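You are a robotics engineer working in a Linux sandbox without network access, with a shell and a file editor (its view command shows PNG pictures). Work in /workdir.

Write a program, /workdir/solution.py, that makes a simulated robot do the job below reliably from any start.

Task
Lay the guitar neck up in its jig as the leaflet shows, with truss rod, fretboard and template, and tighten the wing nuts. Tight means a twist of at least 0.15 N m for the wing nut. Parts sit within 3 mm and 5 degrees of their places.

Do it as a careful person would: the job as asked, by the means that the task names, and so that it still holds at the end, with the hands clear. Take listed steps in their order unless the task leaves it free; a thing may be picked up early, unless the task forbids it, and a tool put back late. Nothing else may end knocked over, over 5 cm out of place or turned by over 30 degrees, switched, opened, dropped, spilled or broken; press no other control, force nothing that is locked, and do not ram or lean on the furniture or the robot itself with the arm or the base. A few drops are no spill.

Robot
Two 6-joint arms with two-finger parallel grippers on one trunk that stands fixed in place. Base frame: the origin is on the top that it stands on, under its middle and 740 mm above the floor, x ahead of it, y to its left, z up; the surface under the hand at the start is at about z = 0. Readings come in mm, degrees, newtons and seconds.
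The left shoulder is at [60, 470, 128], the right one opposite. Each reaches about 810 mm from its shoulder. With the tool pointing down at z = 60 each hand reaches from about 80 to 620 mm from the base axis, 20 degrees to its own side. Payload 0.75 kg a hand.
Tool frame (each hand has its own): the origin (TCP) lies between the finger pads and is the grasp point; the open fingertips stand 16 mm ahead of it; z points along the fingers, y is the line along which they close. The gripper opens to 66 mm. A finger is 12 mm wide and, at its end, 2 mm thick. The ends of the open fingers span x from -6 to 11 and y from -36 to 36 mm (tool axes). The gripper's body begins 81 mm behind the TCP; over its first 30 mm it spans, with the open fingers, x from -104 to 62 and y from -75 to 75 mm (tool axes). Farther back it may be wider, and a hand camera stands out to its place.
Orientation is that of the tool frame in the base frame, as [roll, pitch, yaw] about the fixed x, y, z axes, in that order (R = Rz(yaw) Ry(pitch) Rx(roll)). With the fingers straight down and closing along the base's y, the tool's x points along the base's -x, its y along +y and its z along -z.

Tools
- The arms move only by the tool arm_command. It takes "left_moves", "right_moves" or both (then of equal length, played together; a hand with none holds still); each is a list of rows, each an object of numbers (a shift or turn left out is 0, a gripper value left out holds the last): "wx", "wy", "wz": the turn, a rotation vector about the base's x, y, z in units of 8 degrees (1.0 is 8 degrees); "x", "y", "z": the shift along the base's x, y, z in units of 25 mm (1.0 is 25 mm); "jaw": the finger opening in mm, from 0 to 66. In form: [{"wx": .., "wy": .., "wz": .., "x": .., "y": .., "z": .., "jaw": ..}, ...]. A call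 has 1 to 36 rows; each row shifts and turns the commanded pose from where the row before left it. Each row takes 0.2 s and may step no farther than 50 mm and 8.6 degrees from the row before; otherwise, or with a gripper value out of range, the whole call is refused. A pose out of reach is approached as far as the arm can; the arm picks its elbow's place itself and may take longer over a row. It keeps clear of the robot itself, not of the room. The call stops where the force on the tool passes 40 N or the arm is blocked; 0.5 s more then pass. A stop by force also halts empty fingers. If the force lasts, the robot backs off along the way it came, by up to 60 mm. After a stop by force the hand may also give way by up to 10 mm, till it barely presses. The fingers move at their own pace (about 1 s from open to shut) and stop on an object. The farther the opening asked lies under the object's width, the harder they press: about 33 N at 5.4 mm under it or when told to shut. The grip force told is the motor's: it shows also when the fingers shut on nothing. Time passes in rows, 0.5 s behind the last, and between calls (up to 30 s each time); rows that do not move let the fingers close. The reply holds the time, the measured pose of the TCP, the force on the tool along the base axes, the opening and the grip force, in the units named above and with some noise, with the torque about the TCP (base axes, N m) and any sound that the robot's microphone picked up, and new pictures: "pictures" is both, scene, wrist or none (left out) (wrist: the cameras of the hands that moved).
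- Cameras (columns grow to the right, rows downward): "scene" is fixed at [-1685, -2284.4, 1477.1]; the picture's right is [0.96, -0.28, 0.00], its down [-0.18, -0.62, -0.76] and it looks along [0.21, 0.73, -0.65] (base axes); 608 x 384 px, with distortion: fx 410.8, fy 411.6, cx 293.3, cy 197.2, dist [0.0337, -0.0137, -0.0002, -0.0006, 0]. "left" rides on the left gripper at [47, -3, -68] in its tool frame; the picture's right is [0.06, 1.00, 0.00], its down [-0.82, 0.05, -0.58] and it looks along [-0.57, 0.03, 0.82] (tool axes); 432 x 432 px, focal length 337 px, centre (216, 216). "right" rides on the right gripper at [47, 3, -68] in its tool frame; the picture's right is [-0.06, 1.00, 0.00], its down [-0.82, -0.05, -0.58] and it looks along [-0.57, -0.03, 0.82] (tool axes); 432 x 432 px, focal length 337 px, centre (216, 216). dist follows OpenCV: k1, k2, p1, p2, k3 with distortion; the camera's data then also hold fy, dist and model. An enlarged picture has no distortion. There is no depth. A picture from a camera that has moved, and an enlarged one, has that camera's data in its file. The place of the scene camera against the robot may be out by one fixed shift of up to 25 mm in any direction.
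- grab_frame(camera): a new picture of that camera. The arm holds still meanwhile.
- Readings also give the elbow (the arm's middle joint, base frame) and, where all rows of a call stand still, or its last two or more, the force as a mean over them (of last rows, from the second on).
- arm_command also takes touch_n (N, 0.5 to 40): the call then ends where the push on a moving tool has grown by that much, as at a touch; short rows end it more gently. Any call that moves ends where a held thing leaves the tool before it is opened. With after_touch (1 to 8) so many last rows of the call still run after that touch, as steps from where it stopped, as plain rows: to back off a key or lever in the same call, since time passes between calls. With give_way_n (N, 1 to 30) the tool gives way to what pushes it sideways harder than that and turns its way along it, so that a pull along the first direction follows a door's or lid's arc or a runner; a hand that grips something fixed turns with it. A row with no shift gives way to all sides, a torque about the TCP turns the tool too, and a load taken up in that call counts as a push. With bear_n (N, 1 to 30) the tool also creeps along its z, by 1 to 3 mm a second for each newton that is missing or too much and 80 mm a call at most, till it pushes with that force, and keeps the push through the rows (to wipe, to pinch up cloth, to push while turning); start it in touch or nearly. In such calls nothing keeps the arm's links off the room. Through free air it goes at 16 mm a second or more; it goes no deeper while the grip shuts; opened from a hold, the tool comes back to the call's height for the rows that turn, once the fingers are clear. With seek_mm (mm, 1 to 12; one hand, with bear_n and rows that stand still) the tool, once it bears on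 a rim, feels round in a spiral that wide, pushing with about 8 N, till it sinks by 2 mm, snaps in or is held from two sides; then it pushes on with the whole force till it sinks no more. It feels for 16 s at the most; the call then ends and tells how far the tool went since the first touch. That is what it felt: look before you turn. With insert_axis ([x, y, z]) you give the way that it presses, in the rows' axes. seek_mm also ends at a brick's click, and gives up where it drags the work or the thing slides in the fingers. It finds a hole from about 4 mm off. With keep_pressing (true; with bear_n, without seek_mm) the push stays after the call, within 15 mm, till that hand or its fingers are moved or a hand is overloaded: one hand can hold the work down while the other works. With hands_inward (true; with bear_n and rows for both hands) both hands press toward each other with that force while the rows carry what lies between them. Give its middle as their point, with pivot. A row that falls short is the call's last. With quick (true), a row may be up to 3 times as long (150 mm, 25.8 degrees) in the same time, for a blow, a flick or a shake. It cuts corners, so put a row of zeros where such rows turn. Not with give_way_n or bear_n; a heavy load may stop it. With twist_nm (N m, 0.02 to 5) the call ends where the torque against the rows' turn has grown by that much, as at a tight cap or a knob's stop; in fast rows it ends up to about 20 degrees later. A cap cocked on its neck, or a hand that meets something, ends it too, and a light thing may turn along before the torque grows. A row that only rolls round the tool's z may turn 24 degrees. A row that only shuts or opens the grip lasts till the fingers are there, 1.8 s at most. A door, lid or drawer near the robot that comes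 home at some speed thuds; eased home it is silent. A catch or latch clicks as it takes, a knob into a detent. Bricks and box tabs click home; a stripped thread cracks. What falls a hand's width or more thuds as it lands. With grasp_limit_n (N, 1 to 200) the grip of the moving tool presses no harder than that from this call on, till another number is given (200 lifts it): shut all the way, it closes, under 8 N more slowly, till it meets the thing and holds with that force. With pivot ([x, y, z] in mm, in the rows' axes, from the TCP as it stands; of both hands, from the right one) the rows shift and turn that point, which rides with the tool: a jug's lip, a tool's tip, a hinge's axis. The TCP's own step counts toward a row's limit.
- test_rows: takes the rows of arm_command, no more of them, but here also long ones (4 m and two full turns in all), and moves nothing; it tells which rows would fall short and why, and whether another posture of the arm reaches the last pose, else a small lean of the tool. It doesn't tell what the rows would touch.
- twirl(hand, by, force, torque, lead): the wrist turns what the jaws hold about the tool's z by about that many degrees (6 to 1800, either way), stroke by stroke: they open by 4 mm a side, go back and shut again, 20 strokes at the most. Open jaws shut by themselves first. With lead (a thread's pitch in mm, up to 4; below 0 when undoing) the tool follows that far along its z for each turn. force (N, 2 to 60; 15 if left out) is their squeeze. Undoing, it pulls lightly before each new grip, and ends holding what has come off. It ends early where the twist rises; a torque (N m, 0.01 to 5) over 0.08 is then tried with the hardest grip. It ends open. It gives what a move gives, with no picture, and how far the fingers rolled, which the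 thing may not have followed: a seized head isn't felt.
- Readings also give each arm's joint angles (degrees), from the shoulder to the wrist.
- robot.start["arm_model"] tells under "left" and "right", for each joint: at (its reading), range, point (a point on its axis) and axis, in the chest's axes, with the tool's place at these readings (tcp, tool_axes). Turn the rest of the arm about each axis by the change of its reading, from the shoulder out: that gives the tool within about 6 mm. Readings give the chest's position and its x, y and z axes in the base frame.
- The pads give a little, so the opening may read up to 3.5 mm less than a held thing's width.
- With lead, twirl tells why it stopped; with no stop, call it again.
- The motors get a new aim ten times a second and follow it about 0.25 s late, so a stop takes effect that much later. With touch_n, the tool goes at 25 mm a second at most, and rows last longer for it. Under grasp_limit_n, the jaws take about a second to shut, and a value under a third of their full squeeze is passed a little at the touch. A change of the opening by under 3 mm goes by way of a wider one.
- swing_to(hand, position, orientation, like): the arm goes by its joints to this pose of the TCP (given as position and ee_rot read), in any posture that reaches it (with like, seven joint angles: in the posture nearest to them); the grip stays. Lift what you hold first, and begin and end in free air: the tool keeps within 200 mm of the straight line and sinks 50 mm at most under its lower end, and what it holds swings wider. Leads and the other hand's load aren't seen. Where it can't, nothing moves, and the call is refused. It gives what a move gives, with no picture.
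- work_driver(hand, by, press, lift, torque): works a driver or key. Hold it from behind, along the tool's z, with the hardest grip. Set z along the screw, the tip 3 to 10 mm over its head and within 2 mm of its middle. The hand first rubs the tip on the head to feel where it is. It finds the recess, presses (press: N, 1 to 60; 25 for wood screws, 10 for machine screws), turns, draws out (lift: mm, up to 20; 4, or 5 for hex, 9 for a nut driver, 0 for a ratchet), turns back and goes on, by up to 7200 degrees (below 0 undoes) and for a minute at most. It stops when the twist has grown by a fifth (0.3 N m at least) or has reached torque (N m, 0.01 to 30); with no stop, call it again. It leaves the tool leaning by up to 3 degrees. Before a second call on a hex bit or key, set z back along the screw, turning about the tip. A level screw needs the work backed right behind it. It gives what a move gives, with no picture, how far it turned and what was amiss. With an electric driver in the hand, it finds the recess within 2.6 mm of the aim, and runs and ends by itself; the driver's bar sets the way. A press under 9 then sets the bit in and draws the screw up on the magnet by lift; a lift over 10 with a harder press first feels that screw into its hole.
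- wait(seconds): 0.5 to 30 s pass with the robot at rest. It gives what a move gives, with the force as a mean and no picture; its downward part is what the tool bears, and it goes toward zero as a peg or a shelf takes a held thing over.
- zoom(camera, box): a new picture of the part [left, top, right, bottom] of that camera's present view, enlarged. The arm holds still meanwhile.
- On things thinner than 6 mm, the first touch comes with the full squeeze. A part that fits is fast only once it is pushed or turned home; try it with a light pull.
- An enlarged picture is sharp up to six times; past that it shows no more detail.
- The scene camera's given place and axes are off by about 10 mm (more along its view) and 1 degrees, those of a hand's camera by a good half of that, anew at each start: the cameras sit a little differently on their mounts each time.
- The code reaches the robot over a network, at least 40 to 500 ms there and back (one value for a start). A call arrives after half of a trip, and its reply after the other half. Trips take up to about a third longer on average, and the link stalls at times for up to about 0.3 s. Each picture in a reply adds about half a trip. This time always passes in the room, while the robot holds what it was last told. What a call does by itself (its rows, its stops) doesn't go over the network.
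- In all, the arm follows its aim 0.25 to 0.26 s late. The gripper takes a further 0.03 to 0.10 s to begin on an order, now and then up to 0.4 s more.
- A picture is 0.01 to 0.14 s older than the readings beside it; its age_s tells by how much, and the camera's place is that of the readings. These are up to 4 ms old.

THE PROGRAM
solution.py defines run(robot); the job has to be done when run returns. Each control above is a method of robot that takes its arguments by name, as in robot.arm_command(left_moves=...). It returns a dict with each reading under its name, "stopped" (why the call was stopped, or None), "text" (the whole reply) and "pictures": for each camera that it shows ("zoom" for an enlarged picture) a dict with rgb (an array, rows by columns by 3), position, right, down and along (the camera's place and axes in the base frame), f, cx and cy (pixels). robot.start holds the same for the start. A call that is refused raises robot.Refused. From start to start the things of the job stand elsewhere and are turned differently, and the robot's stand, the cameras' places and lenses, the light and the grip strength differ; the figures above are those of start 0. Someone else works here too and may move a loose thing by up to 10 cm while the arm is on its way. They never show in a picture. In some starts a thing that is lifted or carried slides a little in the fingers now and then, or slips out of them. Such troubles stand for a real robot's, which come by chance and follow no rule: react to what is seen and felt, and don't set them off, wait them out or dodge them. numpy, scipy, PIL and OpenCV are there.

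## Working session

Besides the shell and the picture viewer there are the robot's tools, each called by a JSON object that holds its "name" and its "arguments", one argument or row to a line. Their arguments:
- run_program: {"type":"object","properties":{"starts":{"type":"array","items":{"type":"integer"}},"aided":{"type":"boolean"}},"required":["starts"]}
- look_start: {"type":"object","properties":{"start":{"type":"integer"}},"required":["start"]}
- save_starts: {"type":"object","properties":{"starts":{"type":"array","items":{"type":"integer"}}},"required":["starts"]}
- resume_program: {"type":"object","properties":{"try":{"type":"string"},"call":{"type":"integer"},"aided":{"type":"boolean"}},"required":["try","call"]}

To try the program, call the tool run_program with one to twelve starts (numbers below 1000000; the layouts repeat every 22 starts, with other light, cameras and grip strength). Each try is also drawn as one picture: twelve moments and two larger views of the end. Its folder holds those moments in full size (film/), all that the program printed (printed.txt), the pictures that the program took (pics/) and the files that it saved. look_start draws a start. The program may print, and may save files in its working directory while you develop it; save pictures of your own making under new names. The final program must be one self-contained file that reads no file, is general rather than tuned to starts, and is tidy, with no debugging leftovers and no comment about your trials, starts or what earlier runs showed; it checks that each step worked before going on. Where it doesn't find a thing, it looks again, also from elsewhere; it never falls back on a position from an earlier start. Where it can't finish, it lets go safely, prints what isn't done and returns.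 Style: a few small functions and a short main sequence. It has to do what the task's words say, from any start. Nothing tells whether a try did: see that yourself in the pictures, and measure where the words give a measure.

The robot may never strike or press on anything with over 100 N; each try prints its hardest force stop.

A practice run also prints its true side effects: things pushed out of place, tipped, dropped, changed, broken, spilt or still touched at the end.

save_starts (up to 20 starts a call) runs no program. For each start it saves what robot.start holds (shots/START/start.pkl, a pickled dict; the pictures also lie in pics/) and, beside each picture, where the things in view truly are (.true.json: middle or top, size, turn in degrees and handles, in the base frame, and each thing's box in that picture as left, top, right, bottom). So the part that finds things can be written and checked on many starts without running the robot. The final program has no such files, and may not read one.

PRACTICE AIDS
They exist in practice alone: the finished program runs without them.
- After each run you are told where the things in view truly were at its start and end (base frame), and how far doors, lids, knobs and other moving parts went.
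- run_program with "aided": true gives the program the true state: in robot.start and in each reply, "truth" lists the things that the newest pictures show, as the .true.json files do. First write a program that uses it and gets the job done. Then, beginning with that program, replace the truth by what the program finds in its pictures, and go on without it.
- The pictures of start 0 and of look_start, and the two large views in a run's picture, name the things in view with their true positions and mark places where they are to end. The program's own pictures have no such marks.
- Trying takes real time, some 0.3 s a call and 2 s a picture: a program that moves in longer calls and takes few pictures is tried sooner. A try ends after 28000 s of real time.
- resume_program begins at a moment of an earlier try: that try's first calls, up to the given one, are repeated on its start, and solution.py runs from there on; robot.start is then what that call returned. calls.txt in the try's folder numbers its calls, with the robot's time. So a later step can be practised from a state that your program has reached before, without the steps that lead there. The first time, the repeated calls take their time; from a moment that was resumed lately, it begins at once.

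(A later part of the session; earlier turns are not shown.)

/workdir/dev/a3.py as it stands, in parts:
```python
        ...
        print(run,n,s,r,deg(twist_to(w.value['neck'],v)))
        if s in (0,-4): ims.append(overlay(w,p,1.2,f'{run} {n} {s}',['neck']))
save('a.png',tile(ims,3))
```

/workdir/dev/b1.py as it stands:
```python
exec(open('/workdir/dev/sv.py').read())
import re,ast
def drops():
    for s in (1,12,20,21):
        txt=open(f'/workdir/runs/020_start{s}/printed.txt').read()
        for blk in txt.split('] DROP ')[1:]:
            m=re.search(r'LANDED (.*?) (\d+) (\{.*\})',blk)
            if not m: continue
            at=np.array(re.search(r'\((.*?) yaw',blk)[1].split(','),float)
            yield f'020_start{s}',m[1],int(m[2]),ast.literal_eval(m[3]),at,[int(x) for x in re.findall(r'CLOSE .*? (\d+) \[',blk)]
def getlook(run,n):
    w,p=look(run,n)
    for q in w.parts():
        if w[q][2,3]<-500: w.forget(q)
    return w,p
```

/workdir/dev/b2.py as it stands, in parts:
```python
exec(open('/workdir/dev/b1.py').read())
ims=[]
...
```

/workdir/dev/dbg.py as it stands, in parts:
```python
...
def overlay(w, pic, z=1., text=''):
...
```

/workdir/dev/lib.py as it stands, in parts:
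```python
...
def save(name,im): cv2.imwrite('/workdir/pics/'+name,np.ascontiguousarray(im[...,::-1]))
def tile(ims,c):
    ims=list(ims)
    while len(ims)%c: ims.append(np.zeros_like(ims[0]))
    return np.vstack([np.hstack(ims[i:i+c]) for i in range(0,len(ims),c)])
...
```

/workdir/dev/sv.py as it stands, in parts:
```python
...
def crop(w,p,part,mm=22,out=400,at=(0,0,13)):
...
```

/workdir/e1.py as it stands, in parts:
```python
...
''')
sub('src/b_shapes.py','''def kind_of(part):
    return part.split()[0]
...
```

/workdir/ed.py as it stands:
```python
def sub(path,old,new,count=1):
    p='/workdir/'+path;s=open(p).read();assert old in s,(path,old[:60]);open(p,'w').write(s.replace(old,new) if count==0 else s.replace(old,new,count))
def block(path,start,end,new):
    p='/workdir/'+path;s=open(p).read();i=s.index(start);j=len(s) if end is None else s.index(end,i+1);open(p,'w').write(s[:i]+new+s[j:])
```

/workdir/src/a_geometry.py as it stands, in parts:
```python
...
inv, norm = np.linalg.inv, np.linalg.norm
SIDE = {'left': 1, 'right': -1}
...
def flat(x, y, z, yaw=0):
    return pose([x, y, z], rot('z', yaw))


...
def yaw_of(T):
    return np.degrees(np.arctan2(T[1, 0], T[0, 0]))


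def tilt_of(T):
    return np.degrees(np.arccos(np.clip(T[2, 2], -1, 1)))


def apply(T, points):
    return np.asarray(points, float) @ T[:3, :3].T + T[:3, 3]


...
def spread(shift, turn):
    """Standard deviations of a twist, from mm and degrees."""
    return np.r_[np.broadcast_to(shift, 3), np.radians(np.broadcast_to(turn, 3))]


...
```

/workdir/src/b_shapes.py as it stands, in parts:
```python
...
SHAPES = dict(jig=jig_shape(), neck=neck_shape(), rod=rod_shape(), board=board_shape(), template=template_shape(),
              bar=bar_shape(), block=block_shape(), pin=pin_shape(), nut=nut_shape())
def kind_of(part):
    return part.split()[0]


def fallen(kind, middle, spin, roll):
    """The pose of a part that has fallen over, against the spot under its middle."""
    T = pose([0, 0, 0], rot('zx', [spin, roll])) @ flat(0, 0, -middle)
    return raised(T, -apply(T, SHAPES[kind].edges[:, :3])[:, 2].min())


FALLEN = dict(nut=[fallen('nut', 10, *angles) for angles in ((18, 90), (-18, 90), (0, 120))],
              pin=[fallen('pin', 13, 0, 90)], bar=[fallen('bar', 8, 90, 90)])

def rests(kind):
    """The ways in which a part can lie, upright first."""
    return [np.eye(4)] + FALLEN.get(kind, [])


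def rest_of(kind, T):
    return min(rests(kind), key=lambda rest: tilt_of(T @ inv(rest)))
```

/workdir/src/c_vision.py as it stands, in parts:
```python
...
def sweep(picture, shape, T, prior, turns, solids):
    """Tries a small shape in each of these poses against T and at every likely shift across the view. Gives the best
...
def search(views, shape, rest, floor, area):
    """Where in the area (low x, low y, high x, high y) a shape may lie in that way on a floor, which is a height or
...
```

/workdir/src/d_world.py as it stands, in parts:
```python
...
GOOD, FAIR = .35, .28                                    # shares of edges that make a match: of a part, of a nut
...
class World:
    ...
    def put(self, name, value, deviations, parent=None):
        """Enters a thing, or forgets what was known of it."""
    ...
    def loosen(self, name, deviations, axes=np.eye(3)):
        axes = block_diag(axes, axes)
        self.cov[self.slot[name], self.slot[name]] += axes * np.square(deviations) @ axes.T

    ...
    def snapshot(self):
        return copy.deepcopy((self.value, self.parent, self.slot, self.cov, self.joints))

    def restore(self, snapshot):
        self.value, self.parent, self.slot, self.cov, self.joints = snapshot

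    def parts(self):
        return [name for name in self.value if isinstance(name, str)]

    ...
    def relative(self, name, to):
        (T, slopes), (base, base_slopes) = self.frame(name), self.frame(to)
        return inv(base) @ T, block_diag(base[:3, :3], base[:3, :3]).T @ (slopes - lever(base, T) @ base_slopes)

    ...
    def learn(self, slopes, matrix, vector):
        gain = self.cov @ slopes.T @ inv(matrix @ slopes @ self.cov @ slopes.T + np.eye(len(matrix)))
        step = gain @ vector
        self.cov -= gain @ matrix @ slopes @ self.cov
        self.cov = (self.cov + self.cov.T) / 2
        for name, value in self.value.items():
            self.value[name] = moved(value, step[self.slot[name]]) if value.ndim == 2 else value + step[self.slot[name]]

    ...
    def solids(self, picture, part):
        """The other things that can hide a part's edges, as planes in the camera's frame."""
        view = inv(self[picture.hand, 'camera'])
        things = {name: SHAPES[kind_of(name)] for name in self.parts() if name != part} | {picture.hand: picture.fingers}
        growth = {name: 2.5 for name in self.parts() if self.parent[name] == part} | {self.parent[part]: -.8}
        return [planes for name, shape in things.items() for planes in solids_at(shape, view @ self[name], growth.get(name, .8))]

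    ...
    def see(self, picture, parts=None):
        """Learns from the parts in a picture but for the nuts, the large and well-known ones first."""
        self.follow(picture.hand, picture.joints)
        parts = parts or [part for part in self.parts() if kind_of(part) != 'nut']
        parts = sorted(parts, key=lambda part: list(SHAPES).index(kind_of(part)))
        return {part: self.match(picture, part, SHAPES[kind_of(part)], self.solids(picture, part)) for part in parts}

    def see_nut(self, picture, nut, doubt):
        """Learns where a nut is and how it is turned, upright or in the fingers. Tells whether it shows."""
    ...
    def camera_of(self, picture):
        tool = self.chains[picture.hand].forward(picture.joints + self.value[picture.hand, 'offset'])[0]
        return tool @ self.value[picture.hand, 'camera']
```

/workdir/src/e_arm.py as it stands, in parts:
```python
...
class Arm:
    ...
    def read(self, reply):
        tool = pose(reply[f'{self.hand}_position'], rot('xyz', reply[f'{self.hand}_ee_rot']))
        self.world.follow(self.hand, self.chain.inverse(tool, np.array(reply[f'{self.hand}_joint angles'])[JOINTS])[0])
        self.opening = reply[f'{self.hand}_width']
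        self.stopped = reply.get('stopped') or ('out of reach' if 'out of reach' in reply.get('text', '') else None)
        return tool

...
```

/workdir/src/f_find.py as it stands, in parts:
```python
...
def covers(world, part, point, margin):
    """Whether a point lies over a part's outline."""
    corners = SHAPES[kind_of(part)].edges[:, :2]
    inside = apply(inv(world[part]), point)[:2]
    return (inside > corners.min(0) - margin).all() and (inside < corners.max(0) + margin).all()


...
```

View /workdir/pics/a.png

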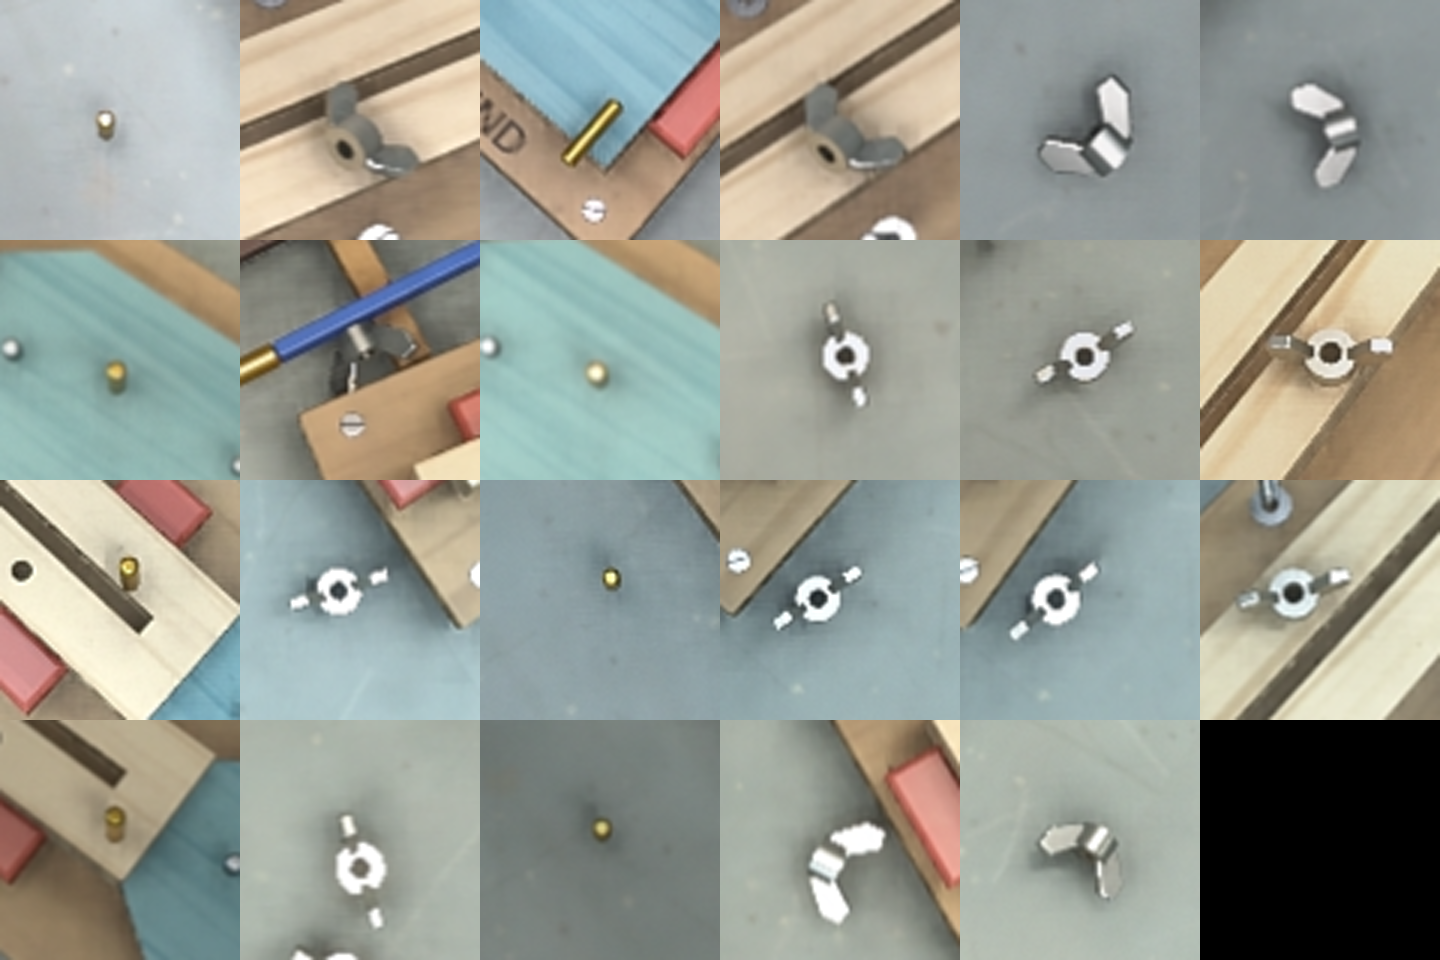

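```bash
cd /workdir; cat > e2.py <<'E'
from ed import *
block('src/d_world.py','    def see_nut','    def camera_of','''    def see_nut(self, picture, nut, doubt, anyhow=False):
        """Learns where a nut is and how it is turned; with anyhow, also in what way it lies. Tells whether it shows."""
        self.see(picture)
        before, held, rest = self.snapshot(), self.parent[nut] in SIDE, rest_of('nut', self[nut])
        self.loosen(nut, doubt)
        T, slopes = self.relative(nut, (picture.hand, 'camera'))
        prior = slopes @ self.cov @ slopes.T + np.diag(spread(0 if held else 3, 0) ** 2)
        if held:
            turns = [flat(0, 0, 0, yaw) for yaw in range(-24, 25, 3)]
        else:
            turns = [inv(rest) @ flat(0, 0, 0, yaw) @ way for way in (rests('nut') if anyhow else [rest])
                     for yaw in (range(-180, 180, 4) if tilt_of(way) else range(-88, 90, 4))]
        score, shift, turn = sweep(picture, SHAPES['nut'], T, prior, turns, self.solids(picture, nut))
        if score > FAIR:
            self.learn(picture.slopes(apply(T, [(0, 0, 10)]), T[:3, 3])[0] @ slopes, np.eye(2), shift)
            self.value[nut] = self.value[nut] @ turn
        else:
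            self.restore(before)
        return score > FAIR

''')
E
python3 e2.py
cat > dev/b3.py <<'E'
exec(open('/workdir/dev/b1.py').read())
ims=[]
for run,part,n,t,at,close in drops():
    kind=kind_of(part)
    if kind!='nut' or not close: continue
    w,p=getlook(run,n)
    out=search([(p,w.camera_of(p))],SHAPES[kind],np.eye(4),w.top,np.r_[at[:2]-170,at[:2]+170])
    c=np.array(t['centre']); out=[T for s,T in out if norm(T[:2,3]-c[:2])<16]
    if not out: continue
    w,p=getlook(run,close[0]); w.see(p); t0=time.time()
    w.put(part,out[0],spread([6,6,.1],[.03,.03,4]))
    T,sl=w.relative(part,(p.hand,'camera')); prior=sl@w.cov@sl.T+np.diag(spread(3,0)**2)
    sc=[sweep(p,SHAPES['nut'],T,prior,[flat(0,0,0,y)@r for y in range(-180,180,4)],w.solids(p,part))[0] for r in rests('nut')]
    r=w.see_nut(p,part,spread([1,1,.1],[.05,.05,1]),True)
    print(run,n,c,t['tilt'],t['yaw'],np.array(sc),r,apply(w[part],[0,0,9]),round(tilt_of(w[part])),round(yaw_of(w[part])),round(time.time()-t0,1))
    ims.append(crop(w,p,part,26,300,(0,0,9)))
save('a.png',tile(ims,5))
E
OMP_NUM_THREADS=1 python3 dev/b3.py
```

```text
020_start1 93 [353. 313.  46.] 123 -160.0 [0.27 0.31 0.34 0.31] True [357.32 326.14  46.61] 90 89 3.0
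020_start1 140 [353. 313.  46.] 123 -160.0 [0.3  0.25 0.26 0.32] True [348.34 313.67  46.15] 120 23 3.4
020_start1 175 [167. 222.   7.] 90 -99.0 [0.27 0.53 0.58 0.51] True [161.38 222.61   6.92] 90 82 2.6
020_start1 202 [240. 254.   7.] 90 -34.0 [0.23 0.52 0.58 0.44] True [235.36 254.73   6.92] 90 147 2.5
020_start12 98 [441. 286.  10.] 90 95.0 [0.35 0.49 0.47 0.45] True [447.53 285.43   6.92] 90 -174 2.9
020_start12 147 [217. 208.   9.] 0 143.0 [0.55 0.26 0.28 0.19] True [216.25 207.19   9.  ] 0 -38 2.7
020_start12 172 [245.  75.   9.] 0 -123.0 [0.59 0.25 0.24 0.18] True [243.34  74.16   9.  ] 0 56 2.9
020_start12 227 [350.  40.  49.] 0 -146.0 [0.45 0.24 0.22 0.28] True [347.83  36.77  48.59] 0 -146 2.7
020_start20 97 [288. 291.   9.] 0 73.0 [0.59 0.29 0.28 0.23] True [294.21 295.64   9.  ] 0 73 3.8
020_start20 154 [238. 241.   9.] 0 -106.0 [0.56 0.29 0.3  0.24] True [244.03 245.81   9.  ] 0 -108 3.0
020_start20 179 [238. 241.   9.] 0 -106.0 [0.6  0.31 0.3  0.23] True [243.93 245.61   9.  ] 0 74 3.1
020_start20 202 [333. 141.  49.] 0 57.0 [0.6  0.33 0.32 0.28] True [339.78 145.07  48.44] 0 56 3.1
020_start21 93 [315. 339.   9.] 0 -5.0 [0.59 0.36 0.32 0.21] True [307.47 342.29  18.9 ] 0 178 3.3
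020_start21 142 [371. 286.   7.] 90 123.0 [0.25 0.66 0.61 0.52] True [364.6  290.16   6.92] 90 -58 3.1
020_start21 164 [219.  97.   7.] 90 -2.0 [0.21 0.43 0.46 0.35] True [215.57  97.76   6.92] 90 179 4.0
```

View /workdir/pics/a.png

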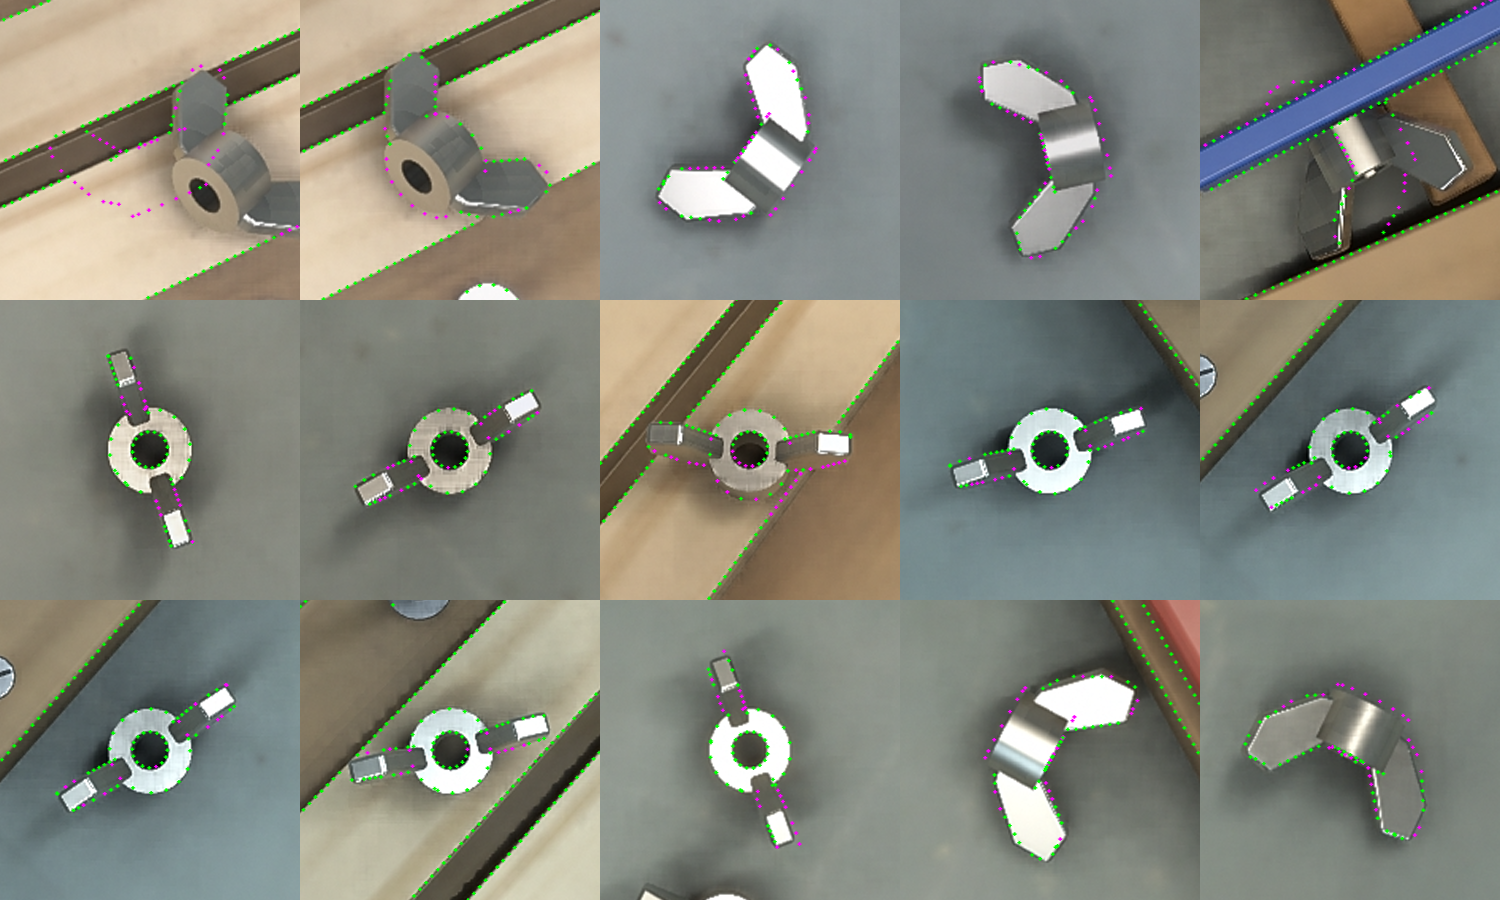

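```bash
cd /workdir; cat > e3.py <<'E'
from ed import *
sub('src/b_shapes.py',"""              pin=[fallen('pin', 13, 0, 90)], bar=[fallen('bar', 8, 90, 90)])""","""              pin=[fallen('pin', 13, 0, 90)])""")
sub('src/d_world.py','''        if score > FAIR:
            self.learn(picture.slopes''','''        shows = score > FAIR + .1 * anyhow
        if shows:
            self.learn(picture.slopes''')
sub('src/d_world.py','        return score > FAIR\n','        return shows\n')
E
python3 e3.py
cat > dev/b4.py <<'E'
exec(open('/workdir/dev/b1.py').read())
STACK=(0,14,28,42,56)
ASKEW=dict(neck=(8,2),rod=(.5,5),board=(14,3),template=(5,5),bar=(12,3))
ims=[]
for run,part,n,t,at,close in drops():
    kind=kind_of(part)
    if kind not in sys.argv[1:]: continue
    w,p=getlook(run,n); w.see(p); t0=time.time()
    out=[f for h in STACK for f in search([(p,w.camera_of(p))],SHAPES[kind],np.eye(4),h,np.r_[at[:2]-170,at[:2]+170])]
    out=[f for f in out if not any(kind_of(o)==kind and covers(w,o,f[1][:3,3],6) for o in w.parts())]
    out.sort(key=lambda f:-f[0]); c=np.array(t['centre']); res=[]
    for s,T in out[:10]:
        snap=w.snapshot(); w.put(part,T,np.zeros(6)); w.loosen(part,spread([7,7,7],[*ASKEW[kind],4]),T[:3,:3])
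        sh=w.see(p,[part])[part] or 0; res.append((sh,s,T,w.snapshot())); w.restore(snap)
    print(run,part,n,c,t['yaw'],t['tilt'],' '.join(f"{s:.2f}:{T[0,3]:.0f},{T[1,3]:.0f},{T[2,3]:.0f},{yaw_of(T):.0f}>{sh:.2f}" for sh,s,T,_ in res[:7]),round(time.time()-t0,1))
    best=max(res,key=lambda r:r[0]); w.restore(best[3]); X=w[part]
    print('    best',round(best[0],2),X[:3,3],round(yaw_of(X)),round(tilt_of(X),1))
    ims.append(overlay(w,p,.9,f'{run} {n}',[part]))
save('a.png',tile(ims,4))
E
OMP_NUM_THREADS=1 python3 dev/b4.py bar template rod board
```

```text
020_start1 bar 0 228 [ 217. -174.    8.] -96.0 0 0.91:213,-174,0,-96>1.00 0.80:210,-174,14,-96>1.00 0.76:215,-177,28,-96>1.00 0.69:217,-177,42,-96>1.00 0.63:189,-172,0,82>1.00 0.62:191,-174,28,-96>1.00 0.62:234,-177,0,82>1.00 1.8
    best 1.0 [ 212.58 -174.     -0.82] -96 1.2
020_start1 bar 1 249 [231. -49.   8.] -96.0 0 0.93:226,-49,0,-96>1.00 0.83:223,-51,14,-96>0.97 0.75:216,-56,28,-96>1.00 0.70:226,-61,42,-96>0.97 0.67:237,-58,28,-96>1.00 0.65:202,-58,42,-96>0.06 0.64:211,-172,0,-96>1.00 1.8
    best 1.0 [225.95 -48.35  -0.89] -97 1.2
020_start1 template 269 [ 334. -162.   41.] -86.0 3 0.66:332,-159,28,-87>1.00 0.58:332,-156,14,-87>1.00 0.52:335,-149,0,-87>0.00 0.49:329,-165,42,-87>1.00 0.33:329,-162,56,-87>1.00 0.24:338,-172,0,-87>1.00 0.23:338,-99,0,87>0.00 1.6
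    best 1.0 [ 330.16 -161.51   38.38] -86 2.3
020_start1 rod 292 [325. 310.  38.] -108.0 9 0.66:332,341,0,-108>1.00 0.66:346,383,0,-108>1.00 0.65:353,404,0,-108>0.19 0.64:332,344,14,-108>1.00 0.63:342,376,14,-108>1.00 0.62:350,397,14,-108>1.00 0.61:339,366,28,-108>1.00 2.6
    best 1.0 [338.8  365.58  26.23] -109 1.1
020_start1 board 313 [347. 277.  65.] -87.0 23 0.50:346,271,28,-87>0.02 0.49:342,282,56,-87>0.89 0.47:342,331,28,-87>0.17 0.46:346,324,14,-87>0.03 0.44:342,327,42,-87>0.07 0.44:346,278,42,-87>0.89 0.43:349,243,14,-87>0.12 3.0
    best 0.89 [341.36 278.11  62.28] -87 22.6
020_start12 bar 0 253 [ 258. -255.   18.] 74.0 10 0.86:256,-256,0,74>1.00 0.79:256,-258,14,74>1.00 0.71:246,-256,28,74>1.00 0.66:246,-256,42,74>1.00 0.62:277,-263,0,74>0.09 0.62:267,-260,28,-104>1.00 0.60:267,-263,42,74>1.00 1.9
    best 1.0 [ 253.62 -257.17    7.51] 74 1.7
020_start12 bar 1 276 [ 231. -129.    8.] -146.0 0 0.92:227,-129,0,35>1.00 0.89:256,-256,0,-109>1.00 0.87:256,-252,14,74>1.00 0.85:227,-131,14,35>1.00 0.83:253,-252,28,-109>0.90 0.77:223,-129,28,-148>0.73 0.72:251,-247,42,-109>0.45 1.6
    best 1.0 [ 254.44 -256.66    9.27] 73 7.5
020_start12 template 298 [ 240. -145.   20.] -31.0 3 0.81:238,-143,14,-31>1.00 0.76:238,-140,0,-31>1.00 0.65:238,-146,28,-31>1.00 0.41:241,-150,42,-31>1.00 0.37:320,-153,14,-9>0.07 0.36:316,-153,0,-13>0.14 0.35:316,-156,28,-9>0.07 1.5
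    best 1.0 [ 237.51 -145.07   15.24] -32 3.4
020_start12 rod 321 [386. 135.  45.] -83.0 0 0.82:398,81,14,97>0.72 0.82:394,78,28,97>0.58 0.81:391,99,28,97>0.59 0.80:401,67,0,97>0.00 0.79:387,109,42,97>0.55 0.77:391,85,42,97>0.49 0.76:398,88,0,-82>0.00 2.0
    best 0.77 [388.67  90.19  48.87] 97 3.6
020_start12 board 341 [382. 149.  52.] -72.0 14 0.56:382,146,56,-72>0.95 0.49:421,38,28,-72>0.05 0.48:424,31,14,-72>0.05 0.47:386,139,42,-72>0.94 0.45:368,192,42,-72>0.15 0.45:417,41,42,-72>0.04 0.44:386,143,28,-72>0.94 2.5
    best 0.95 [381.57 146.41  50.32] -72 14.5
020_start20 bar 0 226 [187. -64.   8.] 2.0 0 0.92:194,-64,0,-178>1.00 0.80:194,-64,14,-178>1.00 0.76:194,-61,28,0>1.00 0.70:196,-64,42,0>1.00 0.66:194,-42,0,0>1.00 0.66:194,-85,28,0>1.00 0.65:196,-64,56,0>0.86 1.6
    best 1.0 [193.97 -63.19   7.04] 2 4.3
020_start20 bar 1 245 [ 381. -169.   31.] -77.0 24 0.84:391,-163,0,104>0.40 0.78:391,-163,14,104>0.44 0.76:391,-166,28,104>0.45 0.71:391,-166,42,104>0.43 0.68:367,-170,28,104>0.46 0.66:388,-168,56,104>0.38 0.66:367,-173,42,104>0.43 1.4
    best 0.46 [ 384.69 -165.81   27.5 ] 105 23.8
020_start20 template 265 [ 213. -123.   20.] -73.0 1 0.80:220,-117,14,-74>1.00 0.78:220,-114,0,-74>1.00 0.62:220,-124,28,-74>1.00 0.42:217,-120,42,-74>1.00 0.38:280,-174,14,-44>0.05 0.36:277,-174,28,-44>0.08 0.35:283,-171,0,-44>0.13 1.6
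    best 1.0 [ 220.98 -118.2    14.63] -73 1.8
020_start20 rod 285 [281. 109.  38.] -83.0 96 0.84:299,44,0,97>0.00 0.80:299,44,14,97>1.00 0.77:295,68,28,97>0.28 0.76:299,40,28,97>0.70 0.76:295,68,0,-82>0.00 0.75:295,65,14,97>0.36 0.75:302,19,0,97>0.00 1.9
    best 1.0 [296.32  43.3   16.89] 97 2.3
020_start20 board 303 [444. 149.  17.] -68.0 173 0.43:458,147,0,-68>0.01 0.40:472,116,0,-68>0.01 0.39:448,175,0,-68>0.01 0.38:434,207,0,-68>0.01 0.38:448,158,14,-68>0.01 0.37:483,88,0,-68>0.01 0.35:434,193,14,-68>0.01 2.6
    best 0.05 [493.3  59.7   0. ] -68 0.0
020_start21 bar 0 260 [ 203. -140.    8.] -92.0 0 0.94:203,-140,0,-91>1.00 0.81:207,-143,14,-91>1.00 0.77:196,-143,28,-91>0.51 0.73:191,-145,42,-91>0.07 0.70:217,-145,28,-91>1.00 0.67:212,-145,42,-91>0.11 0.67:188,-148,56,-91>0.08 1.4
    best 1.0 [ 203.17 -138.23   -1.09] -91 0.6
020_start21 bar 1 282 [254. -80.  18.] 84.0 171 0.96:256,-75,0,-91>1.00 0.95:254,-80,14,-91>1.00 0.95:204,-139,0,-91>1.00 0.83:204,-139,14,91>1.00 0.81:249,-82,28,-91>1.00 0.78:244,-87,42,-91>1.00 0.77:211,-141,28,-91>1.00 1.3
    best 1.0 [254.03 -77.21   8.18] -94 8.0
020_start21 template 303 [ 203. -248.    3.] -39.0 0 0.78:207,-246,0,-39>1.00 0.59:207,-250,14,-39>1.00 0.41:207,-253,28,-39>1.00 0.36:371,-136,28,91>0.00 0.32:169,-212,0,147>0.04 0.32:365,-139,42,91>0.02 0.32:188,-237,42,-39>1.00 1.4
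    best 1.0 [ 205.4  -245.59   -0.12] -38 0.3
020_start21 rod 326 [343.  72.  45.] -89.0 0 0.78:348,40,0,-88>0.00 0.75:344,54,14,-88>0.00 0.72:341,64,28,-88>0.37 0.72:344,29,14,-88>0.00 0.72:348,15,0,91>0.00 0.68:337,78,42,-88>1.00 0.68:341,40,28,-88>1.00 1.9
    best 1.0 [337.08  76.38  47.47] -88 2.5
020_start21 board 347 [389.  92.  56.] -90.0 32 0.61:383,97,56,-89>0.94 0.52:386,97,42,-89>0.95 0.51:390,76,28,-89>0.94 0.50:393,48,14,-89>0.05 0.50:390,136,28,-89>0.32 0.49:386,146,42,-89>0.33 0.49:397,48,0,-89>0.00 2.4
    best 0.95 [385.76  95.97  53.04] -88 32.9
```

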